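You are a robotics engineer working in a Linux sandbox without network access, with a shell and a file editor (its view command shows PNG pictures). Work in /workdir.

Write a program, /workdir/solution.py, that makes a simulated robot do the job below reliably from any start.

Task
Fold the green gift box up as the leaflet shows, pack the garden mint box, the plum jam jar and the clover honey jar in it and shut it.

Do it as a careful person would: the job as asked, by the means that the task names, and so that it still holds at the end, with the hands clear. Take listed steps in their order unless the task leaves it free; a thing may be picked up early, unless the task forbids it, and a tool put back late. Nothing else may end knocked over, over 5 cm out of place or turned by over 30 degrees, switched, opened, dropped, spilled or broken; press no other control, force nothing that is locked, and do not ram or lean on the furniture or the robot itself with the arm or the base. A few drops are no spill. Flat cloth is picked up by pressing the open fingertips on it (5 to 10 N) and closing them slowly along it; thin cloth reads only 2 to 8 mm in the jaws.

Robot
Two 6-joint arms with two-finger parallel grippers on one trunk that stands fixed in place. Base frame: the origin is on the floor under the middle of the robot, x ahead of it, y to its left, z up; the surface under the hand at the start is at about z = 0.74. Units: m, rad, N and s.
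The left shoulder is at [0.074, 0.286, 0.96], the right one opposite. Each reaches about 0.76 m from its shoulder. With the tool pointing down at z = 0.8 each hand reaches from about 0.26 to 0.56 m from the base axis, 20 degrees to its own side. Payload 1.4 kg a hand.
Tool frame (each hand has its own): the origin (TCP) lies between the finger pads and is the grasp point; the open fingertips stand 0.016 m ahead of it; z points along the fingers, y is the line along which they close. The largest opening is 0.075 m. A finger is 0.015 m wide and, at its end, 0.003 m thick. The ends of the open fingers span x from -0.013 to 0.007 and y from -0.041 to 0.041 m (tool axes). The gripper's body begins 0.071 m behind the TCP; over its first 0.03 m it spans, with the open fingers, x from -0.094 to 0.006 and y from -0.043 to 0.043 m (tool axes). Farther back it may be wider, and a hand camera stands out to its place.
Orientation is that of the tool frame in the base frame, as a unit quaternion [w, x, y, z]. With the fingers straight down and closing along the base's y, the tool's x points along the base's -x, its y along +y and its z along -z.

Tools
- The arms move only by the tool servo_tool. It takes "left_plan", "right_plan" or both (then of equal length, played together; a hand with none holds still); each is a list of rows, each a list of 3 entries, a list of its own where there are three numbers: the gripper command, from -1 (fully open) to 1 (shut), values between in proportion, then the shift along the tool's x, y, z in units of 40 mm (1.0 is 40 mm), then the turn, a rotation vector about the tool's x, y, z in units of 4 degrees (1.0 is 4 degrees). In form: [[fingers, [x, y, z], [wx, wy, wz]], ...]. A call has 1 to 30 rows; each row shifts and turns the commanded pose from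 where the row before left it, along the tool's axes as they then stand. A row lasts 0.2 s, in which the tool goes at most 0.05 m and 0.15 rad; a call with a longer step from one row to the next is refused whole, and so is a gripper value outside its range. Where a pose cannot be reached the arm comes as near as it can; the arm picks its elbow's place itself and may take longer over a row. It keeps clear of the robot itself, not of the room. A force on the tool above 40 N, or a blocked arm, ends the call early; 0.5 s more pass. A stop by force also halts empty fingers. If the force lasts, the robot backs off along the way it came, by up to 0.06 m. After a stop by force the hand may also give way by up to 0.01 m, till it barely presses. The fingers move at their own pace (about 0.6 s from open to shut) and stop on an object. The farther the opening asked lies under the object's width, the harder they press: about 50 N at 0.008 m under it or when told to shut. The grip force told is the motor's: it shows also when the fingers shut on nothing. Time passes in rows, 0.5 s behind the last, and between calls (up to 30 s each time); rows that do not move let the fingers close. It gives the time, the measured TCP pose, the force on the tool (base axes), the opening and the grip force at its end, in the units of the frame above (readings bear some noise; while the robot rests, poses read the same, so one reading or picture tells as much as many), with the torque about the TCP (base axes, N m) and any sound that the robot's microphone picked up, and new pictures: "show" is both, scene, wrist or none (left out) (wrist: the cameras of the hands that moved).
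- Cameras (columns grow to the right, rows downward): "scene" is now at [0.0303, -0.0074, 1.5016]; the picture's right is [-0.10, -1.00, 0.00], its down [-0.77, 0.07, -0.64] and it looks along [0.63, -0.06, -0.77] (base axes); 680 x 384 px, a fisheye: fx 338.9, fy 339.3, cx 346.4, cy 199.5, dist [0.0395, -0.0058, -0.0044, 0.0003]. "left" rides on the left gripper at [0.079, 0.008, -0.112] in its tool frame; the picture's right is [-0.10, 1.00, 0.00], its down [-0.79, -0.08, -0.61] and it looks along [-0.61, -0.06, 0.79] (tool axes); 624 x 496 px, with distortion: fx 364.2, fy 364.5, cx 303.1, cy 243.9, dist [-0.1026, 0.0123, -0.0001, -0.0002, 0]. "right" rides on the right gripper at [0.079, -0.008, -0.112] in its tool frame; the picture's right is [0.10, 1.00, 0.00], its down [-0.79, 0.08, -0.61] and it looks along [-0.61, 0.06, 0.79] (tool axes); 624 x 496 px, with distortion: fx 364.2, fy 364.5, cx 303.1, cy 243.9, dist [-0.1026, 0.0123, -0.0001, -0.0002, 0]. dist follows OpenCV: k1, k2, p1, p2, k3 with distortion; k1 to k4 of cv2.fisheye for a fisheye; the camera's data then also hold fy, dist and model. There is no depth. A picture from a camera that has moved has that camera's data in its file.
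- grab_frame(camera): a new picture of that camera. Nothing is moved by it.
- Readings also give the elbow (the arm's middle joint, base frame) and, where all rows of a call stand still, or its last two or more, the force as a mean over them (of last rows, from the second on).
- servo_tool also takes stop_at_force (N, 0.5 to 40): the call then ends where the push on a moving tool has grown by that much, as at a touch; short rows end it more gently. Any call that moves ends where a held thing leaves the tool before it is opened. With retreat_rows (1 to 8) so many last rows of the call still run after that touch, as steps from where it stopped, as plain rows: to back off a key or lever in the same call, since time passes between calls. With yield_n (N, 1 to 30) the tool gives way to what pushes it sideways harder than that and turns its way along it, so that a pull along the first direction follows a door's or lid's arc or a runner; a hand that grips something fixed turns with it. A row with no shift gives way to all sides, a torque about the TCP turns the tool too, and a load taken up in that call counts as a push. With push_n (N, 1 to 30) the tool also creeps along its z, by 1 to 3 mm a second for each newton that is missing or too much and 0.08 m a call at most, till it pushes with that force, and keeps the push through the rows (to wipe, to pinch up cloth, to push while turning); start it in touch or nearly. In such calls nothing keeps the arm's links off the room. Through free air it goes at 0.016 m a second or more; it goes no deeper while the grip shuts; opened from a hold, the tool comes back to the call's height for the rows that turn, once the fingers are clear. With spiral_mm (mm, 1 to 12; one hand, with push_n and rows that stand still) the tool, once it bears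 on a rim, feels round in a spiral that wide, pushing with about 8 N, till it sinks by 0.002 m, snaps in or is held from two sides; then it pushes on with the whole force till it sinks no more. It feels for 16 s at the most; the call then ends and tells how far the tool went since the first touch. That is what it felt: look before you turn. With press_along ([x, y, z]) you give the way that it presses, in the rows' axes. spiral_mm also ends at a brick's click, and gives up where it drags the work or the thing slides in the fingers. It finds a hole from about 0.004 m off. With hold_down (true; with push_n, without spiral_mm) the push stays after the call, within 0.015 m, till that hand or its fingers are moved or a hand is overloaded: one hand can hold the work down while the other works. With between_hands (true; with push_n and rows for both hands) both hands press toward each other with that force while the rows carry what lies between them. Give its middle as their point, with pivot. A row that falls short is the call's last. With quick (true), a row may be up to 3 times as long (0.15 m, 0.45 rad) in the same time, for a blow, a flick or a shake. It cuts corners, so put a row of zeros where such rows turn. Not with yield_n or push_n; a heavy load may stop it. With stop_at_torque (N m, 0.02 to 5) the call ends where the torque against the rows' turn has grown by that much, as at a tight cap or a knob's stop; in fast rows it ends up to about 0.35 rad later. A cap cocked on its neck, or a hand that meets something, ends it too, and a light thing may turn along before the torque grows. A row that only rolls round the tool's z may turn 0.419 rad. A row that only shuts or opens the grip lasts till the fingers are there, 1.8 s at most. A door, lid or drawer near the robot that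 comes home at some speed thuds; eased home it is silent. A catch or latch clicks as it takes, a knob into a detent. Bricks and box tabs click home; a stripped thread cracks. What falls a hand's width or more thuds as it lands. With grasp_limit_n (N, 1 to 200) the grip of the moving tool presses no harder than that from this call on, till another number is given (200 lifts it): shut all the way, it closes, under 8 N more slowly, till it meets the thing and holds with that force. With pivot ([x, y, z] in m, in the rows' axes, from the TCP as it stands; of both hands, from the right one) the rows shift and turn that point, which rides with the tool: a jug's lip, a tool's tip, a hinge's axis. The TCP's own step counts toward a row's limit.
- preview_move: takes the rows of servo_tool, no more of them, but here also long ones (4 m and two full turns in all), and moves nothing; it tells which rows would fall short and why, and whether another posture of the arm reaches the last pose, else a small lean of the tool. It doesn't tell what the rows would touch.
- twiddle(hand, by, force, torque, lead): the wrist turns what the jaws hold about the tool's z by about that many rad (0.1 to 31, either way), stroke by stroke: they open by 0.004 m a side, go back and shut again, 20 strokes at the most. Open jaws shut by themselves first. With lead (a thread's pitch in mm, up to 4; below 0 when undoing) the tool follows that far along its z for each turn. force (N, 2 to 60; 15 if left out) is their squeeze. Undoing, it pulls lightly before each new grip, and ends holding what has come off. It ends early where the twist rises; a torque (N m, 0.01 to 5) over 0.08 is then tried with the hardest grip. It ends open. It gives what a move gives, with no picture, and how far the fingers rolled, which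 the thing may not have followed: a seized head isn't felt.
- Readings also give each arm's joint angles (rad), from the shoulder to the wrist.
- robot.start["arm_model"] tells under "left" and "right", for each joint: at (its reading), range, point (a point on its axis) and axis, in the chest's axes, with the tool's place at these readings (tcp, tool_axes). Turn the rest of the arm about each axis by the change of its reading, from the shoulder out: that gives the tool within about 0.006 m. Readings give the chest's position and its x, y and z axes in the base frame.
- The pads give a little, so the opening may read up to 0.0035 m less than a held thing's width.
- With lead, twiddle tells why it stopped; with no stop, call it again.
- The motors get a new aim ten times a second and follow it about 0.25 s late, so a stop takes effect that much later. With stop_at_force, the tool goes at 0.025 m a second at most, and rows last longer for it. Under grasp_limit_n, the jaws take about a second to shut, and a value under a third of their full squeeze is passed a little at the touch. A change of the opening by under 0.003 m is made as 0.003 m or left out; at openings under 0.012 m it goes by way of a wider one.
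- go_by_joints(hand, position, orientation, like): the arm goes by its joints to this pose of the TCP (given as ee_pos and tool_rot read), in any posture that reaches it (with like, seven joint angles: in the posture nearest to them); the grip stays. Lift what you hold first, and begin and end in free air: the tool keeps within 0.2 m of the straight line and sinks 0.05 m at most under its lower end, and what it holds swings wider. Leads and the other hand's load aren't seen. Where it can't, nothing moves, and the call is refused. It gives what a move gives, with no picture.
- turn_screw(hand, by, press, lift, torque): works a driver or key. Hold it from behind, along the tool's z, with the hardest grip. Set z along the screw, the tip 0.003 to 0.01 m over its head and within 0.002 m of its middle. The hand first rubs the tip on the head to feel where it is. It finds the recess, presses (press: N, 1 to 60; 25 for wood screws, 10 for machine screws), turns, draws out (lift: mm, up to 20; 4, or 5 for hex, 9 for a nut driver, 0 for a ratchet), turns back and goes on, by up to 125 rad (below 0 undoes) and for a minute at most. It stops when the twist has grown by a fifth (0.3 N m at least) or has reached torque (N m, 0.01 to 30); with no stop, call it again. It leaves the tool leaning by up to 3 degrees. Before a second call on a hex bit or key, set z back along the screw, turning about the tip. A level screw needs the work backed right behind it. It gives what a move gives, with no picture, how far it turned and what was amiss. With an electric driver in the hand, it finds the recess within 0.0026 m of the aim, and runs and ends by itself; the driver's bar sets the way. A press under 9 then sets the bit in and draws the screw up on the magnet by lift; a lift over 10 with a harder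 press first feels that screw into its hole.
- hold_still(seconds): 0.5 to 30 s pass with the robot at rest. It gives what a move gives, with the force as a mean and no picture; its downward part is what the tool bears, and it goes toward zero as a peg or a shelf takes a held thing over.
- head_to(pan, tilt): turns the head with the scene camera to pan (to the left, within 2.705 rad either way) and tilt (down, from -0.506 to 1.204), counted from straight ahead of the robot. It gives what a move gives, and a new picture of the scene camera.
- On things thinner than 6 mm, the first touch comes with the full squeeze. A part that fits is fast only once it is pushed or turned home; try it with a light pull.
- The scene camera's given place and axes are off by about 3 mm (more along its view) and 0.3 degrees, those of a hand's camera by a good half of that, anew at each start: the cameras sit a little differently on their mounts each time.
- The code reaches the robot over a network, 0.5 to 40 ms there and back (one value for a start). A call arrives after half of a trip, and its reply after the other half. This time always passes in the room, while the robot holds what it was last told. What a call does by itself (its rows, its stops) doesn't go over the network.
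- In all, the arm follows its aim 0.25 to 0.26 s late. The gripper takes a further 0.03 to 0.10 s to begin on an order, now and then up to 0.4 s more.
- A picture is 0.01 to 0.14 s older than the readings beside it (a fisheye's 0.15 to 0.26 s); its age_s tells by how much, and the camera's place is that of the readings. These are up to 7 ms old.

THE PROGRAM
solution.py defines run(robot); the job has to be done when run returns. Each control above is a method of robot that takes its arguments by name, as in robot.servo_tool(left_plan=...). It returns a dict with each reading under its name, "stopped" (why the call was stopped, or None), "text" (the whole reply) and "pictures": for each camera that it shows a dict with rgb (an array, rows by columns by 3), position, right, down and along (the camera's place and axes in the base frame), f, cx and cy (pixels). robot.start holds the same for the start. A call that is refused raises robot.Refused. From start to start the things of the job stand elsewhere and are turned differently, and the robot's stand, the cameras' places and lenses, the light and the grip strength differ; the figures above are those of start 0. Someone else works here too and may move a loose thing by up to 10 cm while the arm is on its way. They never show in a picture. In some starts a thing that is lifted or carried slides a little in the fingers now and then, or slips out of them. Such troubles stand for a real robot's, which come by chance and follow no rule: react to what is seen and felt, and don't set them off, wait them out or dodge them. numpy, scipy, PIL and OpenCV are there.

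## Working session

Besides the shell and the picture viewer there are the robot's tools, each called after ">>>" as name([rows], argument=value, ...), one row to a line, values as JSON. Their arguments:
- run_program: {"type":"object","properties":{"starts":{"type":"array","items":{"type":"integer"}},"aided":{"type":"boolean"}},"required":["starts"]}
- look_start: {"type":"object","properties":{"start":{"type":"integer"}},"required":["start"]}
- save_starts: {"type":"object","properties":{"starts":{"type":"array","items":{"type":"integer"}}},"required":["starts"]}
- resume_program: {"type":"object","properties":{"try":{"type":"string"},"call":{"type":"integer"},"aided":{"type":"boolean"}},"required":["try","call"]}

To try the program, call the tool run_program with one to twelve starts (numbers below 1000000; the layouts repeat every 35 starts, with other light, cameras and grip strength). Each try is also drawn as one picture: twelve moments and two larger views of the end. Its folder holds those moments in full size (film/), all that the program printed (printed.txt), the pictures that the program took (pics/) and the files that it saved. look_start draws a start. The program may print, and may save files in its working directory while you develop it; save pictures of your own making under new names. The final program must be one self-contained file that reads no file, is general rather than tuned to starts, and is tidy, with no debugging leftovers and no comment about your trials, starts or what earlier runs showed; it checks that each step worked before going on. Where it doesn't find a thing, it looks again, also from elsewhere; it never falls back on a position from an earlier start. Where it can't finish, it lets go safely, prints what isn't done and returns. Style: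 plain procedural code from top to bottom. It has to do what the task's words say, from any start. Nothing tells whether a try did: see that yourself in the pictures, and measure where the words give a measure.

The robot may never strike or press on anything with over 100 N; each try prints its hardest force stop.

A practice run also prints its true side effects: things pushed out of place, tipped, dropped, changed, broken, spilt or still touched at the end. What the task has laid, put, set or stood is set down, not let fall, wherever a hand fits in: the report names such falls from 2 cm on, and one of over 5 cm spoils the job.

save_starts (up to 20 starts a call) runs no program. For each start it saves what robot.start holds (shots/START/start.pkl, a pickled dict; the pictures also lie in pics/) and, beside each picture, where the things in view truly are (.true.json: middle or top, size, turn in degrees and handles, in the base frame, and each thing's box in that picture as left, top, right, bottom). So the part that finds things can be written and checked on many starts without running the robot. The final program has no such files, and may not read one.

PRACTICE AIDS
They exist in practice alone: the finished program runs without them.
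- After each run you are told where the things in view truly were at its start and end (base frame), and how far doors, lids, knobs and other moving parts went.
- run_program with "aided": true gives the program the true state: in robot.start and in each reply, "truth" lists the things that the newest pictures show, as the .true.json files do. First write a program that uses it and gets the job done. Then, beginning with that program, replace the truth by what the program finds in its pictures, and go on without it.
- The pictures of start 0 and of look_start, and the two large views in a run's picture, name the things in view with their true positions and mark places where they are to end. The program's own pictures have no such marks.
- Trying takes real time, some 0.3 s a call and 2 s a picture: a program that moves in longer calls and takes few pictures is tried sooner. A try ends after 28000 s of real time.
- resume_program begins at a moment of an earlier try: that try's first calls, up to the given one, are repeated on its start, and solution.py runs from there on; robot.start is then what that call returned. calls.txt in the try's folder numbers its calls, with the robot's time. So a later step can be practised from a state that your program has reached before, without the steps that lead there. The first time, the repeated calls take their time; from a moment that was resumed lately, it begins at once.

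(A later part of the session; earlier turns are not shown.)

```bash
cd /workdir/dev && cat arm.py vis.py
```

```text
import itertools
import re
import numpy as np
import cv2
from scipy.spatial.transform import Rotation

# ---------------------------------------------------------------- geometry

def turn(axis, degrees):
    return Rotation.from_rotvec(np.radians(degrees) * np.array(axis, float)).as_matrix()
def from_vector(v):
    return cv2.Rodrigues(np.asarray(v, float))[0]
def to_vector(R):
    return Rotation.from_matrix(R).as_rotvec()
def rx(a):
    return np.array([[1, 0, 0], [0, np.cos(a), -np.sin(a)], [0, np.sin(a), np.cos(a)]])
def ry(a):
    return np.array([[np.cos(a), 0, np.sin(a)], [0, 1, 0], [-np.sin(a), 0, np.cos(a)]])
def rz(a):
    return np.array([[np.cos(a), -np.sin(a), 0], [np.sin(a), np.cos(a), 0], [0, 0, 1]])
def cos(degrees):
    return np.cos(np.radians(degrees))
def sin(degrees):
    return np.sin(np.radians(degrees))
def vec(*v):
    return np.array(v, float)

# ---------------------------------------------------------------- arms
SIDE = {'left': 1, 'right': -1}
Q_LOW = vec(-2.58, -1.535, 0.035, -1.535, -1.535, -2.059)
Q_HIGH = vec(2.58, 2.059, 3.054, 1.535, 1.535, 2.059)
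STIFFNESS = vec(80, 80, 80, 20, 10, 10)
FLANGE = vec(0.044, 0, 0.1663)
TIP = vec(0, 0, 0.016)
HULL = np.array([(x, y * s, z) for x, y, z in ((7, 41, 0), (-94, 43, -76), (95, 18, -120), (95, 18, -150), (-74, 20, -215), (-14, 20, -215)) for s in (1, -1)]) / 1000
TABLE = 0.74
UP, NONE = vec(0, 0, 1), vec(0, 0, 0)
S = {}

def shoulder(h):
    return vec(0.06, 0.3 * SIDE[h], 0.96)
def frames(h, q):
    R = rz(q[0])
    points, axes = [shoulder(h)], [R[:, 2]]
    p = points[0] + R @ [0.02, 0, 0]
    for j, link in ((1, [0, 0, 0.264]), (2, [-0.06, 0, 0.245]), (3, [0, 0, 0.074])):
        points.append(p); axes.append(R[:, 1])
        R = R @ ry(q[j]); p = p + R @ link
    points += [p, p]
    axes.append(R[:, 0]); R = R @ rx(q[4]); axes.append(R[:, 2])
    return np.array(points), np.array(axes), R @ rz(q[5])
def fk(h, q):
    points, _, R = frames(h, q)
    return points[5] + R @ FLANGE, R
def ik(h, p, R):
    w = p - R @ FLANGE - shoulder(h)
    q1 = np.arctan2(w[1], w[0])
    M = rz(-q1) @ R
    phi = np.arctan2(M[0, 2], M[2, 2]) % (2 * np.pi)
    r, z = np.hypot(w[0], w[1]) - 0.02 - 0.074 * np.sin(phi), w[2] - 0.074 * np.cos(phi)
    a, b = 0.264, np.hypot(0.06, 0.245)
    c = (r * r + z * z - a * a - b * b) / (2 * a * b)
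    e = np.arccos(np.clip(c, -1, 1))
    q2 = np.arctan2(r, z) - np.arctan2(b * np.sin(e), a + b * np.cos(e))
    q3 = e + np.arctan2(0.06, 0.245)
    q = vec(q1, q2, q3, phi - q2 - q3, np.arcsin(np.clip(-M[1, 2], -1, 1)), np.arctan2(M[1, 0], M[1, 1]))
    return q, min(np.min(q - Q_LOW), np.min(Q_HIGH - q), (1 - c) * 2)
def gravity(h, q):
    P, A, R = frames(h, q)
    centres = np.array([(P[1] + P[2]) / 2, (P[2] + P[3]) / 2, (P[3] + P[5]) / 2, P[5], P[5] + R @ [0.005, 0, 0.09]])
    weights = vec(1.47, 0.98, 0.47, 0.4, 0.55) * 9.81
    torque = np.zeros(6)
    for j in range(1, 6):
        d = weights[j - 1:] @ (centres[j - 1:] - P[j])
        torque[j] = d[0] * A[j, 1] - d[1] * A[j, 0]
    return torque
def joint_error(h, q):
    offset, sag, play = KNOWN[SLOT[h]][12:].reshape(3, 6)
    g = gravity(h, q)
    return offset + sag * g + play * np.tanh(g / 0.1)
def true_pose(h, q):
    shift, twist = KNOWN[SLOT[h]][6:12].reshape(2, 3)
    p, R = fk(h, q + joint_error(h, q))
    Q = from_vector(twist)
    return Q @ (p - shoulder(h)) + shoulder(h) + shift, Q @ R
def reading_for(h, p, R):
    shift, twist = KNOWN[SLOT[h]][6:12].reshape(2, 3)
    Q = from_vector(twist)
    q, margin = ik(h, Q.T @ (p - shoulder(h) - shift) + shoulder(h), Q.T @ R)
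    q = q - joint_error(h, q)
    return q, min(margin + 0.03, np.min(q - Q_LOW), np.min(Q_HIGH - q))
def friction(h, q):
    g = gravity(h, q)[1]
    return vec(0.55, 0.6 + 0.18 * abs(g), 1.39, 0.43, 0.19, 0.16) / STIFFNESS, vec(0, -0.04 * g, -0.19, 0, 0, 0) / STIFFNESS
def read(reply):
    for h in SIDE:
        a, s = reply[h + '_joint angles'], -SIDE[h]
        S[h]['q'] = vec(s * a[0], a[1], a[3], a[4], s * (a[5] - np.pi / 2), s * a[6])
        S[h]['force'] = vec(*reply.get(h + '_mean force', reply[h + '_wrist_force']))
        S[h]['width'] = reply[h + '_width'] * 1000
        S[h]['grip'] = reply[h + '_gripper_force']
    S['clicks'] += sum(line.count('click') for line in reply['text'].split('\n') if line.startswith('heard'))
    return reply
def check(condition, trouble):
    if not condition:
        raise RuntimeError(trouble)

# ---------------------------------------------------------------- poses in the box's frame (mm)
def box_frame():
    return vec(KNOWN[0], KNOWN[1], TABLE), rz(KNOWN[2])
def world(p):
    origin, Q = box_frame()
    return origin + np.asarray(p, float) @ Q.T / 1000
def local(p):
    origin, Q = box_frame()
    return (np.asarray(p) - origin) @ Q * 1000
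def hand(camera, toward=0, lean=0):
    """fingers down, the camera toward one azimuth, then leaned over toward another"""
    return turn([-sin(toward), cos(toward), 0], lean) @ rz(np.radians(camera)) @ np.diag([1.0, -1, -1])
def pose(p, R, width=None, force=(0, 0, 0)):
    Q = box_frame()[1]
    return world(p), Q @ R, width, Q @ vec(*force)
def tip(h):
    p, R = true_pose(h, S[h]['q'])
    return p + R @ TIP, R
def target(h, p, R):
    q, margin = reading_for(h, p - R @ TIP, R)
    check(margin > -0.08, "a place is out of the %s arm's reach" % h)
    return np.clip(q, Q_LOW, Q_HIGH)
def margin_at(h, key):
    p, R = key[0] - key[1] @ TIP, key[1]
    return min(reading_for(h, p, R)[1], ik(h, p, R)[1])
def ease(h, keys):
    """how far these poses keep the arm from its limits and from the trunk; 0.16 is far enough"""
    return min(min(margin_at(h, (p, R)), 0.1 + 4 * (np.min(p[0] + HULL @ R[0]) - 0.195), 0.1 + 4 * (p[0] - 0.24), 0.16) for p, R, *_ in keys)
def easiest(h, choices):
    return max(choices, key=lambda keys: ease(h, keys))

def as_plan(h, rows):
    poses = [fk(h, q) for q in [S[h]['command'], *(q for q, _ in rows)]]
    return [[float(np.clip(1 - width / 37.5, -1, 1)), (R.T @ (p2 - p) / 0.04).tolist(), (to_vector(R.T @ R2) / np.radians(4)).tolist()]
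            for (p, R), (p2, R2), (_, width) in zip(poses, poses[1:], rows)]
def clear_of_trunk(h, rows):
    """shifts the rows that would meet the robot's own body a little outward"""
    for _ in range(6):
        poses = [fk(h, q) for q, _ in rows]
        if min(np.min(p[0] + HULL @ R[0]) for p, R in poses[:30]) > 0.235:
            break
        text = S['robot'].preview_move(**{h + '_plan': as_plan(h, rows[:30])})['text']
        if "robot's body" not in text:
            break
        short = [int(number) - 1 for number in re.search(r'short: rows? ([\d, ]+)', text).group(1).split(',')]
        shifted = [S[h]['command']] + [ik(h, p + [0.005 * (i in short), 0, 0], R)[0] for i, (p, R) in enumerate(poses)]
        rows = [row for a, b, (_, width) in zip(shifted, shifted[1:], rows) for row in steps(h, a, b, width)]
    return rows
def send(plans, again=True, **options):
    """plays the rows (joint command and opening) of one hand or both"""
    plans = {h: clear_of_trunk(h, rows) for h, rows in plans.items()}
    n = max(len(rows) for rows in plans.values())
    plans = {h: rows + rows[-1:] * (n - len(rows)) for h, rows in plans.items()}
    last = {h: (S[h]['command'], S[h]['opening']) for h in SIDE}
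    reply = read(S['robot'].servo_tool(**{h + '_plan': as_plan(h, rows[:30]) for h, rows in plans.items()}, **options))
    for h, rows in plans.items():
        S[h]['command'], S[h]['opening'] = rows[:30][-1]
    if reply['stopped']:
        for h in SIDE:
            S[h]['command'] = S[h]['q']
        check('left the tool' in reply['stopped'], 'a move was cut short')
        done = min(n - 1, int(re.search(r'row (\d+)', reply['stopped']).group(1)))
        rest = {h: plans[h][done:] if h in plans else [last[h]] for h in SIDE}
        send({h: steps(h, S[h]['q'], *rest[h][0]) + rest[h][1:] for h in SIDE})
    elif 'out of reach' in reply['text']:
        for h in plans:
            if h + ' hand out of reach' in reply['text']:
                S[h]['command'] = S[h]['q']
                read(S['robot'].go_by_joints(hand=h, position=reply[h + '_ee_pos'], orientation=reply[h + '_tool_rot'], like=reply[h + '_joint angles']))
        check(again, 'a place is out of reach')
        send({h: steps(h, S[h]['command'], *rows[:30][-1]) + rows[min(n, 30) - 1:] for h, rows in plans.items()}, False, **options)
    elif n > 30:
        send({h: rows[30:] for h, rows in plans.items()}, **options)
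def steps(h, q0, q1, width, pace=1):
    """rows that take the command from q0 to q1, none longer than a row may be"""
    n = 1
    while True:
        qs = [q0 + (q1 - q0) * i / n for i in range(n + 1)]
        ps = [fk(h, q) for q in qs]
        over = max(max(np.linalg.norm(a[0] - b[0]) / 0.047, np.linalg.norm(to_vector(a[1].T @ b[1])) / 0.143) for a, b in zip(ps, ps[1:])) / pace
        if over <= 1:
            return [(q, width) for q in qs[1:]]
        n = int(np.ceil(n * over))
def command_for(h, point, force):
    """the joint command that holds the present target against friction and gives this push"""
    arm = S[h]
    P, A, R = frames(h, arm['target'])
    point = point + R @ arm.get('contact', np.zeros(3))
    dead, bias = friction(h, arm['target'])
    lead = arm['way'] * dead + bias + arm['trim']
    return np.clip(arm['target'] + lead + np.cross(A, point - P) @ force / STIFFNESS, Q_LOW, Q_HIGH)
def row_counts(h, keys, speed):
    counts = []
    for a, b in zip([S[h]['aim'], *keys], keys):
        turned = np.linalg.norm(to_vector(a[1].T @ b[1]))
        counts.append(int(np.ceil(max(1, np.linalg.norm(b[0] - a[0]) * 5000 / speed, turned / min(0.11, speed / 800), np.linalg.norm(b[3] - a[3]) / 5))))
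    return counts
def plan(h, keys, counts, speed):
    arm = S[h]
    p0, R0, w0, F0 = arm['aim']
    command, at, rows = arm['command'], arm['q'].copy(), []
    for (p, R, w, F), n in zip(keys, counts):
        w = w0 if w is None else w
        v = to_vector(R0.T @ R)
        for t in np.arange(1, n + 1) / n:
            point, force = p0 + (p - p0) * t, F0 + (F - F0) * t
            q = target(h, point, R0 @ from_vector(v * t))
            if force.any():
                arm['way'], at = np.tanh((q - arm['target']) / 0.004), q
                arm['trim'] = arm['trim'] * 0.8
            elif np.abs(q - arm['target']).max() > 1e-4:
                moves = np.abs(q - at) > 0.002
                way = np.where(moves, np.sign(q - at), arm['way'])
                arm['trim'] = np.where(way == arm['way'], arm['trim'] * 0.9, 0)
                arm['way'], at = way, np.where(moves, q, at)
            arm['target'] = q
            new = command_for(h, point, force)
            rows += steps(h, command, new, w if w == 0 else w0 + (w - w0) * t, 1 if speed > 30 else 0.3)
            command = new
        p0, R0, w0, F0 = p, R, w, F
    arm['aim'] = p0, R0, w0, F0
    return rows
def move(h, keys, speed=120, rest=1, **options):
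    rows = plan(h, keys, row_counts(h, keys, speed), speed)
    send({h: rows + rows[-1:] * rest}, **options)
def move_both(left, right, speed=120, rest=1, **options):
    """both hands move, and pass their poses together"""
    counts = np.maximum(row_counts('left', left, speed), row_counts('right', right, speed))
    plans = {'left': plan('left', left, counts, speed), 'right': plan('right', right, counts, speed)}
    send({h: rows + rows[-1:] * rest for h, rows in plans.items()}, **options)
def travel(h, key):
    arm = S[h]
    p, R, w, F = key
    w = arm['opening'] if w is None else w
    q = target(h, p, R)
    arm.update(aim=(p, R, w, F), target=q, way=np.sign(q - arm['q']), trim=np.zeros(6))
    rows = steps(h, arm['command'], command_for(h, p, F), w)
    send({h: rows + rows[-1:]})
def settle(h, within=1.5, tries=3):
    arm = S[h]
    for _ in range(tries):
        if np.linalg.norm(tip(h)[0] - arm['aim'][0]) * 1000 < within or np.linalg.norm(arm['force']) > 20:
            return
        error = arm['target'] - arm['q']
        way = np.where(np.abs(error) > 0.0015, np.sign(error), arm['way'])
        arm['trim'] = np.clip(np.where(way * arm['way'] > 0, arm['trim'] + error, 0), -0.06, 0.06)
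        arm['way'] = way
        rows = steps(h, arm['command'], command_for(h, arm['aim'][0], arm['aim'][3]), arm['opening'])
        send({h: rows + rows[-1:]})
def bear(h, newtons):
    """a hand that is in touch presses down till its reading shows that force; gives the push that it took"""
    p, R, w, F = S[h]['aim']
    for _ in range(4):
        missing = newtons - S[h]['force'][2]
        if abs(missing) < 2.5:
            break
        F = F - [0, 0, np.clip(missing, -12, 14)]
        move(h, [(p, R, w, F)], speed=30, rest=2)
    return -F[2]
def ease_off(h):
    """the hand stays where it is and stops pushing"""
    S[h].update(aim=(*tip(h), S[h]['opening'], NONE), target=S[h]['q'], way=np.zeros(6), trim=np.zeros(6), contact=NONE)
    move(h, [S[h]['aim']], rest=2)
    return S[h]['aim'][:2]
def wait(seconds):
    read(S['robot'].hold_still(seconds=seconds))
def begin(robot):
    S.update(robot=robot, left={}, right={}, bent=set(), locked=set(), packed=set(), clicks=0)
    read(robot.start)
    for h in SIDE:
        picture, (w, *xyz) = robot.start['pictures'][h], robot.start[h + '_tool_rot']
        R = Rotation.from_quat([*xyz, w]).as_matrix()
        S[h]['eye'] = R.T @ (picture['position'] - vec(*robot.start[h + '_ee_pos'])), R.T @ np.c_[picture['right'], picture['down'], picture['along']]
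        S[h].update(command=S[h]['q'], target=S[h]['q'], opening=75, way=np.zeros(6), trim=np.zeros(6), aim=(*tip(h), 75, np.zeros(3)))

# ---------------------------------------------------------------- the box (mm: x right, y toward the lid)
CARD = 3.0
def mirrored(half):
    return half + [(-x, y) for x, y in half[::-1]]
# name: parent, a point of the crease, azimuth in which the panel lies from it, outline in the flat blank
PANELS = {'base': (None, (0, 0), 0, mirrored([(98.3, -59), (98.3, 59)])),
          'front': ('base', (0, -59), -90, mirrored([(10, -121.6), (94.9, -121.6), (94.9, -59)])),
          'back': ('base', (0, 59), 90, mirrored([(94.9, 59), (94.9, 122)])),
          'lid': ('back', (0, 122), 90, mirrored([(87.1, 122), (87.1, 236.4)])),
          'tuck': ('lid', (0, 236.4), 90, mirrored([(82.5, 236.4), (81.6, 277), (75.3, 287), (64, 292.7)]))}
for side, s in SIDE.items():
    EAR = [(94.9, 63), (146, 64), (149.4, 68), (149.4, 103.7), (125, 117.3), (94.9, 120.7)]
    for name, parent, crease, outline in (
            ('front ear', 'front', 94.9, [(x, -y) for x, y in EAR]),
            ('back ear', 'back', 94.9, EAR),
            ('outer', 'base', 98.3, [(98.3, -60.5), (161.3, -60.5), (161.3, 60.5), (98.3, 60.5)]),
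            ('top', side + ' outer', 161.3, [(161.3, -56.4), (168.2, -56.4), (168.2, 56.4), (161.3, 56.4)]),
            ('inner', side + ' top', 168.2, [(168.2, -56.4), (228.5, -53), (228.5, 53), (168.2, 56.4)]),
            ('wing', 'lid', 87.1, [(87.1, 123.4), (105.7, 131), (118.3, 141.5), (131.7, 158.5), (140.5, 174), (140.4, 210.5), (87.1, 230)])):
        PANELS[side + ' ' + name] = (parent, (-s * crease, 0), 90 + 90 * s, [(-s * x, y) for x, y in outline])

def folded(angles):
    """for each panel the turn and shift that take it from the flat blank to its place"""
    placed = {'base': (np.eye(3), np.zeros(3))}
    for name, (parent, crease, out, _) in PANELS.items():
        if parent:
            R, t = placed[parent]
            F, c = turn([sin(out), -cos(out), 0], angles.get(name, 0)), vec(*crease, CARD / 2)
            placed[name] = R @ F, t + R @ (c - F @ c)
    return placed
```

```bash
cd /workdir/dev && cat see.py main.py dbg.py stages.py
```

```text
# ---------------------------------------------------------------- seeing the box
NAMES = list(PANELS)
def blank_map():
    """the number of the panel at each millimetre of the flat blank, -1 beside it"""
    image = np.full((600, 600), -1, np.int16)
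    for i, name in enumerate(NAMES):
        cv2.fillPoly(image, [np.int32((np.array(PANELS[name][3]) + [300, 200]) * 16)], i, shift=4)
    return image
BLANK = blank_map()
def panel_at(xy):
    i = np.clip(np.rint(xy + [300, 200]), 0, 599).astype(int)
    return BLANK[i[..., 1], i[..., 0]]
def blank_edges():
    """points along the panels' edges: the panel, the place, the outward normal, and whether the edge is cut"""
    rows = []
    for i, name in enumerate(NAMES):
        outline = np.array(PANELS[name][3], float)
        for a, b in zip(outline, np.roll(outline, -1, 0)):
            length = np.linalg.norm(b - a)
            out = vec(b[1] - a[1], a[0] - b[0]) / length
            out *= np.sign(out @ (a - outline.mean(0)))
            for s in np.arange(3 + (length - 6) % 6 / 2, length - 2.9, 6):
                p = a + (b - a) * s / length
                tab = abs(p[0]) > 225 and 17 < abs(p[1]) < 45
                if not tab and np.hypot(p[0], p[1] + 121.6) > 13:
                    rows.append([i, *p, CARD / 2, *out, 0, panel_at(p + 1.2 * out) < 0])
    rows = np.array(rows)
    return rows[:, 0].astype(int), rows[:, 1:4], rows[:, 4:7], rows[:, 7] > 0
EDGE_PANEL, EDGE_POINT, EDGE_OUT, EDGE_CUT = blank_edges()
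def carried_by(name):
    return {name} | (carried_by(PANELS[name][0]) if PANELS[name][0] else set())
CARRIES = np.array([[crease in carried_by(name) for crease in NAMES[1:]] for name in NAMES])

# what is estimated: the box's x, y and turn, its crease angles, then for each camera the errors of its mount and of the arm under it
BOX = 2 + len(NAMES)
SLOT = {'scene': slice(BOX, BOX + 6), 'left': slice(BOX + 6, BOX + 36), 'right': slice(BOX + 36, BOX + 66)}
ARM_DOUBT = np.r_[[0.002] * 3, [0.003] * 3, [0.007] * 3, [0.01] * 3, [0.035] * 6, 0.001, 0.002, 0.002, 0.006, 0.01, 0.005, 0.001, 0.001, 0.001, 0.002, 0.003, 0.005]
DOUBT = np.diag(np.r_[[0.02] * 3, [0.002] * (BOX - 3), [0.003] * 3, [0.005] * 3, ARM_DOUBT, ARM_DOUBT] ** 2)
KNOWN = np.zeros(len(DOUBT))
def angle(name):
    return np.degrees(KNOWN[2 + NAMES.index(name)])
def panels_in_room():
    origin, Q = box_frame()
    placed = folded({name: angle(name) for name in NAMES[1:]})
    return np.array([Q @ placed[name][0] for name in NAMES]), np.array([origin + Q @ placed[name][1] / 1000 for name in NAMES])
def wooden(red, green, blue):
    brown = (red - blue > 0.28) & (green - red < -0.07)
    brown &= green > np.percentile(np.r_[green[brown], 5], 75) - 0.7
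    return brown & (red - blue > np.percentile(np.r_[(red - blue)[brown], 0], 75) - 0.33)
def snap(camera):
    return as_view(camera, S['robot'].grab_frame(camera=camera)['pictures'][camera])
def as_view(camera, picture):
    """a picture with its greenness and the look of wood at each pixel"""
    view = dict(picture, camera=camera, slip=np.zeros(6), axes=np.c_[picture['right'], picture['down'], picture['along']])
    red, green, blue = np.log(cv2.GaussianBlur(picture['rgb'].astype(np.float32), (0, 0), 0.7) + 8).transpose(2, 0, 1)
    view['green'], view['wood'] = green - red, np.float32(wooden(red, green, blue))
    if camera in SIDE:
        offset, turned = S[camera]['eye']
        R = view['axes'] @ turned.T
        view['q'] = ik(camera, picture['position'] - R @ offset, R)[0]
    return view
def camera_pose(view):
    """the camera's true place and axes, and how they shift and turn with each of its errors"""
    h, errors = view['camera'], KNOWN[SLOT[view['camera']]]
    if h in SIDE:
        p, R = true_pose(h, view['q'])
        C, A = p + R @ S[h]['eye'][0], R @ S[h]['eye'][1]
    else:
        C, A = vec(*view['position']), view['axes']
    C, A = C + A @ errors[:3] + view['slip'][:3], from_vector(view['slip'][3:]) @ A @ from_vector(errors[3:6])
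    moves = [np.c_[A.T, np.zeros((3, 3))], np.c_[np.zeros((3, 3)), A.T]]
    if h in SIDE:
        points, axes, _ = frames(h, view['q'] + joint_error(h, view['q']))
        joints, g = np.c_[np.cross(axes, C - points), axes], gravity(h, view['q'])[:, None]
        moves += [np.eye(3, 6), np.c_[np.cross(np.eye(3), C - shoulder(h)), np.eye(3)], joints, joints * g, joints * np.tanh(g / 0.1)]
    return C, A, np.vstack(moves)
def project(view, q):
    """the pixels of points that are given in the camera's axes"""
    k, r = view['dist'], np.hypot(q[..., 0], q[..., 1]) + 1e-9
    t = np.arctan2(r, q[..., 2])
    if view['model'] == 'fisheye':
        scale = t * np.polyval([*k[3::-1], 1], t * t) / r
    else:
        t = np.tan(np.minimum(t, 1.05))
        scale = t * np.polyval([k[4], k[1], k[0], 1], t * t) / r
    return np.stack([view['f'] * q[..., 0] * scale + view['cx'], view['fy'] * q[..., 1] * scale + view['cy']], -1)
def pick(image, pixels):
    pixels = np.float32(pixels)
    return cv2.remap(image, pixels[..., 0], pixels[..., 1], cv2.INTER_LINEAR)
def first_hit(C, P, turns, shifts, spared):
    """how far from the camera the rays toward these points meet the card, as a share of the points' distance"""
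    start, way = np.einsum('kj,kji->ki', C - shifts, turns) * 1000, (P - C) @ turns * 1000
    share = (CARD / 2 - start[:, None, 2]) / (way[..., 2] + 1e-9)
    number = np.arange(len(NAMES))[:, None]
    hit = (panel_at(start[:, None, :2] + share[..., None] * way[..., :2]) == number) & (share > 0) & (number != spared)
    return np.where(hit, share, np.inf).min(0)
def match_edges(view, reach, turns, shifts, chosen):
    """seeks the card's edges within so many pixels of where they should be; gives points, panels, gradients, offsets and how many are belied"""
    C, A, _ = camera_pose(view)
    panel, R = EDGE_PANEL[chosen], turns[EDGE_PANEL[chosen]]
    P = np.einsum('nij,nj->ni', R, EDGE_POINT[chosen] / 1000) + shifts[panel]
    out = np.einsum('nij,nj->ni', R, EDGE_OUT[chosen])
    distance = np.linalg.norm(P - C, axis=1)
    ray, face = (P - C) / distance[:, None], R[:, :, 2]
    face = -face * np.sign((face * ray).sum(1))[:, None]
    side = np.cross(np.cross(face, out), ray)
    side *= (np.sign((side * out).sum(1)) / (np.linalg.norm(side, axis=1) + 1e-9))[:, None]
    band = -(face * side).sum(1) * CARD / 1000
    rim = P + np.where(EDGE_CUT[chosen, None], face, side) * CARD / 2000
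    pixel = project(view, (rim - C) @ A)
    normal = project(view, (rim + side * 0.001 - C) @ A) - pixel
    gain = np.linalg.norm(normal, axis=1) * 1000 + 1e-6
    band = np.where(EDGE_CUT[chosen], np.maximum(band, 0), 0) * gain
    seen = ((pixel > 4) & (pixel < np.array(view['green'].shape[::-1]) - 5)).all(1) & (distance > 0.06) & (gain > 200)
    seen &= first_hit(C, P, turns, shifts, panel) > 1 - 0.004 / distance
    backed = np.isfinite(first_hit(C, rim + side * ((band + 3) / gain)[:, None], turns, shifts, -1))
    seen &= np.isfinite(first_hit(C, rim - side * (2.5 / gain)[:, None], turns, shifts, -1)) & (~backed | (band > 0.9))
    if not seen.any():
        return np.zeros((0, 3)), panel[:0], np.zeros((0, 3)), np.zeros(0), 0
    P, panel, pixel, normal, side, gain, band, backed = (a[seen] for a in (P, panel, pixel, normal, side, gain, band, backed))
    stride = np.where(backed, np.maximum(0.5, band / 6), 0.5)[:, None]
    n = int(2 * reach) + 1
    offsets = np.arange(-n - 12, n + 13) * stride
    line = pixel[:, None] + (offsets + (backed * band / 2)[:, None])[..., None] * (normal * 1000 / gain[:, None])[:, None]
    green, wood = pick(view['green'], line), pick(view['wood'], line)
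    def at(profile, k):
        return profile[:, 12 + k:profile.shape[1] - 12 + k]
    def strength(k):
        return np.where(backed[:, None], np.minimum(at(green, k - 7), at(green, k + 7)) - at(green, k), at(green, k - 2) - at(green, k + 2))
    before, here, after = strength(-1), strength(0), strength(1)
    beyond = np.where(backed[:, None], at(green, 7) > 0.15, np.maximum(at(wood, 6), at(wood, 12) * (band > 2)[:, None]) > 0.5)
    found = (here > 0.1) & (here >= before) & (here > after) & (at(green, -6) > 0.15) & beyond & (np.abs(at(offsets, 0)) <= reach)
    exact = at(offsets, 0) + stride * (before - after) / (2 * np.minimum(before + after - 2 * here, -1e-6))
    best = np.where(found, np.abs(exact) - 2 * here, np.inf).argmin(1)
    offset, ok = exact[np.arange(len(P)), best], found.any(1)
    belied = ~ok & ((wood[:, n + 6] > 0.5) | (green[:, n + 9:n + 19].min(1) > 0.2))
    return P[ok], panel[ok], (side * gain[:, None])[ok], offset[ok], belied.sum()
def fit(views, reaches, prior, free=len(KNOWN)):
    """moves the estimate till the card's edges lie on those in the pictures; gives its new doubt and the number of edges that agree"""
    weight = np.linalg.inv(DOUBT[:free, :free])
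    for reach in reaches:
        turns, shifts = panels_in_room()
        parents = [NAMES.index(PANELS[name][0]) for name in NAMES[1:]]
        hinges = np.array([turns[k] @ vec(*PANELS[name][1], CARD / 2) / 1000 + shifts[k] for k, name in zip(parents, NAMES[1:])])
        axes = np.array([turns[k] @ vec(sin(PANELS[name][2]), -cos(PANELS[name][2]), 0) for k, name in zip(parents, NAMES[1:])])
        H, b, own, agree = weight.copy(), weight @ (prior - KNOWN)[:free], [], 0
        for view in views:
            P, panel, g, offset, view['belied'] = match_edges(view, reach, turns, shifts, EDGE_PANEL >= 0)
            C, _, moves = camera_pose(view)
            J, K = np.zeros((len(P), len(KNOWN))), -np.c_[g, np.cross(P - C, g)]
            J[:, :2], J[:, 2] = g[:, :2], np.cross(P - shifts[0], g)[:, 2]
            J[:, 3:BOX] = (np.cross(axes, P[:, None] - hinges) * g[:, None]).sum(2) * CARRIES[panel]
            J[:, SLOT[view['camera']]] = K @ moves.T
            w = 0.5 / (1 + (offset / max(0.8, reach / 3)) ** 2) / max(1, reach / 4)
            J, loose = J[:, :free], np.diag(1 / np.repeat((0.0007, 0.0025) if view['camera'] in SIDE else (0.0003, 0.0005), 3) ** 2)
            U, V, c = np.linalg.inv(K.T * w @ K + loose), K.T * w @ J, K.T * w @ offset - loose @ view['slip']
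            H += J.T * w @ J - V.T @ U @ V
            b += J.T * w @ offset - V.T @ U @ c
            own.append((U, V, c))
            view['agree'] = (np.abs(offset) < 1.2).sum()
            agree += view['agree']
        step = np.linalg.solve(H, b)
        KNOWN[:free] += step
        for view, (U, V, c) in zip(views, own):
            view['slip'] += U @ (c - V @ step)
    return np.linalg.inv(H), agree
def search_box(views, span, step, turn_span, turn_step):
    """tries the box all around the present estimate and keeps the pose that covers most green and least wood"""
    flat = np.mgrid[-230:231:23, -115:300:23].reshape(2, -1).T
    panel = panel_at(flat)
    flat, panel = np.c_[flat, np.full(len(flat), CARD)][panel >= 0], panel[panel >= 0]
    turns, shifts = panels_in_room()
    P = np.einsum('nij,nj->ni', turns[panel], flat / 1000) + shifts[panel] - shifts[0]
    grid = np.mgrid[-span:span + 1e-6:step, -span:span + 1e-6:step, 0:1].reshape(3, -1).T
    yaws = np.radians(np.arange(-turn_span, turn_span + 0.1, turn_step))
    score = np.zeros((len(yaws), len(grid))) - 20 * np.linalg.norm(grid, axis=1) - np.abs(yaws)[:, None]
    for view in views:
        C, A, _ = camera_pose(view)
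        evidence = np.float32(view['green'] > 0.15) - view['wood']
        for i, yaw in enumerate(yaws):
            score[i] += pick(evidence, project(view, (grid[:, None] + P @ rz(yaw).T + shifts[0] - C) @ A)).sum(1)
    i, k = np.unravel_index(score.argmax(), score.shape)
    KNOWN[:3] += [*grid[k, :2], yaws[i]]
    return score.max() / len(P)
def search_creases(views, ranges):
    """tries a crease, or one and the next, at all angles of their ranges and keeps those at which the edges agree best"""
    chosen, likely, scores = CARRIES[EDGE_PANEL, NAMES.index(next(iter(ranges))) - 1], vec(*map(angle, ranges)), {}
    for angles in itertools.product(*ranges.values()):
        believe(dict(zip(ranges, angles)))
        turns, shifts = panels_in_room()
        scores[angles] = -0.03 * np.abs(angles - likely).sum()
        for view in views:
            offset, belied = match_edges(view, 4, turns, shifts, chosen)[3:]
            scores[angles] += np.exp(-(offset / 2.5) ** 2).sum() - 0.5 * belied
    believe(dict(zip(ranges, max(scores, key=scores.get))))
def loosen(creases):
    """from now on the box and these creases may lie otherwise than believed; gives the belief"""
    DOUBT[:BOX] = DOUBT[:, :BOX] = 0
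    DOUBT[:BOX, :BOX] = np.diag(np.r_[0.01, 0.01, 0.1, np.radians([creases.get(name, 0.1) for name in NAMES[1:]])] ** 2)
    return KNOWN.copy()
def look(*hands, expect={}, anew=()):
    """finds the box; measures the creases in expect near the angles given there, and each group of creases in anew at any angle"""
    views = [snap(camera) for camera in ('scene', *hands)]
    searches = [{name: np.arange(min(angle(name), likely) - 12, max(angle(name), likely) + 25, 3)} for name, likely in expect.items()]
    searches += [{name: range(-45 if 'front ear' in name else -3, 112, 1 + 2 * len(group)) for name in group} for group in anew if group[0] not in S['locked']]
    sought = set().union(*searches)
    believe(expect)
    belief = KNOWN.copy()
    for area in ((0.02, 0.005, 9, 3), (0.13, 0.013, 48, 6)):
        KNOWN[:] = belief
        loosen({name: 20 if name in sought else 2 for name in S['bent'] | sought})
        search_box(views, *area)
        prior = np.r_[KNOWN[:3], belief[3:]]
        for _ in range(2 if anew else 1):
            fit(views, (12, 8, 5, 3), prior, BOX)
            for ranges in searches:
                search_creases(views, ranges)
            prior[3:BOX] = np.where(np.isin(NAMES[1:], list(sought)), KNOWN[3:BOX], prior[3:BOX])
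        agree = fit(views, (4, 3, 2, 2), prior, BOX)[1]
        if agree > 40 + 2 * views[0]['belied'] + sum(view['belied'] for view in views[1:]):
            S['bent'] |= {name for name in sought if name in expect or abs(angle(name)) > 6}
            return views
    KNOWN[:] = belief
    raise RuntimeError('the box is not seen as expected')
def believe(angles):
    for name, degrees in angles.items():
        KNOWN[2 + NAMES.index(name)] = np.radians(degrees)

# ---------------------------------------------------------------- the job
STEPS = (('laying the blank out', lay_out), ('bending the flaps', bend_flaps), ('folding the back ears', fold_back_ears),
         ('raising the front wall', fold_front), ('folding the front ears', fold_front_ears),
         ('raising the back wall and locking the right wall', fold_right_side), ('locking the left wall', fold_left_side),
         ('packing the gifts', pack_all), ('folding the wings', fold_wings), ('shutting the lid', close_lid), ('tidying up', tidy_up))
def run(robot):
    begin(robot)
    for done, (_, step) in enumerate(STEPS):
        try:
            step()
        except (RuntimeError, robot.Refused) as trouble:
            print('Stopped, as %s. Not done: %s.' % (trouble, ', '.join(words for words, _ in STEPS[done:])))
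            for h in SIDE:
                try:
                    withdraw(h)
                except (RuntimeError, robot.Refused) as trouble:
                    print('The %s hand could not back off fully, as %s.' % (h, trouble))
            return
    print('The box is folded, packed and shut.')

# ======== development only
import pickle, sys, traceback
np.set_printoptions(suppress=True,linewidth=200)
TN={'front wall':'front','back wall':'back','lid':'lid','tuck flap':'tuck'}
for _s in SIDE: TN.update({_s+' front ear':_s+' front ear',_s+' back ear':_s+' back ear',_s+' outer wall':_s+' outer',_s+' wall top':_s+' top',_s+' inner wall':_s+' inner',_s+' lid wing':_s+' wing'})
AB={n:''.join(w[0] for w in n.split()) if ' ' in n else {'front':'F','back':'B'}.get(n,n) for n in NAMES}
TRUE={}
class Log:
    def __init__(s, robot):
        s.r = robot; s.start = robot.start; s.Refused = robot.Refused; s.log = []; s.n = 0
        s.keep('start', {}, robot.start)
    def keep(s, name, kw, r):
        d = {k: v for k, v in r.items() if k != 'pictures'}
        d['pictures'] = {c: {k: (v if k != 'rgb' else cv2.imencode('.jpg', v[:, :, ::-1], [1, 97])[1]) for k, v in p.items()} for c, p in (r.get('pictures') or {}).items()}
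        d['known']=KNOWN.copy(); d['at']=caller()
        s.log.append((s.n, name, kw, d))
        if d['pictures']:
          for t in r.get('truth',[]):
            k=t['name'].replace('green gift box','').strip()
            if k in TN: TRUE[TN[k]]=t['now']
            else: TRUE[k or 'box']=t
    def __getattr__(s, name):
        def f(**kw):
            s.n += 1
            r = getattr(s.r, name)(**kw)
            s.keep(name, kw, r)
            for l in r.get('text','').split('\n'):
                if 'lick' in l or 'ound' in l or 'thud' in l or 'out of reach' in l: print('! #%d'%s.n,caller(),l[:150])
            if r.get('stopped'): print('! #%d'%s.n,caller(),'STOP',str(r['stopped'])[:110])
            return r
        return f
def caller():
    f=sys._getframe(); out=[]
    while f:
        n=f.f_code.co_name
        if f.f_globals is globals() and n[0]!='<' and n not in('caller','f','keep','send','move','move_both','travel','settle','bear','look','snap','wrapped','run','where','truth','wait','__init__','after_look','check'): out.append('%s:%d'%(n,f.f_lineno-f.f_code.co_firstlineno))
        f=f.f_back
    return out[0] if out else ''
def where(h,t=''):
    p,R=tip(h); Q=box_frame()[1]
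    print('   m #%d'%S['robot'].n,caller(),t,h[0],local(p).round(1),'err',((p-S[h]['aim'][0])@Q*1000).round(),'F',(S[h]['force']@Q).round(),'w',round(S[h]['width'],1),S[h]['grip'])
def state(): return ' '.join('%s=%.0f'%(AB[k],v) for k,v in TRUE.items() if k in AB and abs(v)>1.5)
def truth(*cams):
    for c in ('scene',*cams): S['robot'].grab_frame(camera=c)
    b=TRUE.get('box'); print('  T #%d'%S['robot'].n,caller(),b and (b['centre'],b['yaw'],b['tilt']),state())
def wrap(name,after):
    f=globals()[name]
    def wrapped(*a,**k):
        try: r=f(*a,**k)
        except RuntimeError as e:
            if name=='look': after(None,*a,**k)
            raise
        after(r,*a,**k); return r
    globals()[name]=wrapped
def after_look(views,*hands,expect={},anew=()):
    if anew: expect=[k for g in anew for k in g]
    b=TRUE.get('box'); e=''
    if b: e='err %.0f %.0f %.0f'%(*(KNOWN[:2]-b['centre'][:2])*1000,np.degrees(KNOWN[2])-b['yaw'])+(' TILT %d'%b['tilt'] if b['tilt']>1 else '')
    print('L #%d'%S['robot'].n,caller(),'%.0f %.0f %.0f'%(KNOWN[0]*1000,KNOWN[1]*1000,np.degrees(KNOWN[2])),e,views and ','.join('%d/%d'%(v['agree'],v['belied']) for v in views),' '.join('%s %.0f(%.0f)'%(AB[k],angle(k),TRUE.get(k,-99)) for k in expect),'|',state())
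wrap('look',after_look)
wrap('move',lambda r,h,*a,**k:where(h)); wrap('move_both',lambda r,*a,**k:[where(h) for h in SIDE]); wrap('settle',lambda r,h,*a,**k:where(h,'settled')); wrap('bear',lambda r,h,*a,**k:where(h,'bear %.0f'%r))
wrap('find_tray',lambda r,v,*a:print('tray',v and v['camera'],r,[TRUE.get('preserves tray',{}).get(k) for k in('centre','yaw')])); wrap('survey_table',lambda r:print('table',np.round(r,3)))
def after_cal(r,h,n):
    e=KNOWN[SLOT[h]]; print('cal',h[0],(e[6:9]*1000).round(),np.degrees(e[12:18]).round(1),'scene',(KNOWN[SLOT['scene']][:3]*1000).round(1),np.degrees(KNOWN[SLOT['scene']][3:]).round(2))
wrap('calibrate',after_cal)
def after_item(r,name,view,near=0,span=0,packed=False):
    t=TRUE.get(name,{}); c=t.get('centre',[0,0,0])
    print('item #%d'%S['robot'].n,name[:5],view['camera'][0],'%.2f'%S.get('score',0),r and ('err',((r[0]-c)[:2]*1000).round(),round((r[1]-t.get('yaw',0)+180)%360-180) if 'mint' in name else ''),'true',local(c).round() if packed else c,t.get('tilt'))
wrap('find_item',after_item)
def mark(name):
    S.setdefault('marks',{})[name]=pickle.dumps(({k:v for k,v in S.items() if k not in('robot','reply','marks')},KNOWN,DOUBT,TRUE))
    print('MARK',name,S['robot'].n)
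def run(robot):
    robot=Log(robot)
    if 'RESUME' in globals() and len(robot.start.get('pictures',{}))<3: S.update(robot=robot,left={},right={},bent=set(),locked=set(),clicks=0); read(robot.start)
    else: begin(robot)
    first=0
    if 'RESUME' in globals():
        for name,st in RESUME.items():
            s,k,d,t=pickle.loads(st)
            if np.abs(s['left']['q']-S['left']['q']).max()+np.abs(s['right']['q']-S['right']['q']).max()<0.01:
                S.update(s); S.setdefault('clicks',0); S.setdefault('locked',set()); S.setdefault('packed',set()); KNOWN[:]=k; DOUBT[:]=d; TRUE.update(t); first=[n for n,_ in STAGES].index(name[0])+1
    old=sys.stdout; sys.stdout=open('out.txt','w')
    try:
        for name,f in STAGES[first:]:
            f(); mark(name)
            if name==LAST: break
    except Exception: traceback.print_exc(file=sys.stdout); print(traceback.format_exc().split('\n')[-2][:150],file=old)
    finally:
        pickle.dump(robot.log,open('log.pkl','wb')); pickle.dump(S.get('marks',{}),open('marks.pkl','wb')); sys.stdout.close(); sys.stdout=old
STAGES=[('lay',lay_out),('flaps',bend_flaps),('ears',fold_back_ears),('front',fold_front),('fears',fold_front_ears),('right',fold_right_side),('left',fold_left_side),('pack',pack_all),('wings',fold_wings),('lid',close_lid),('tidy',tidy_up)]
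```

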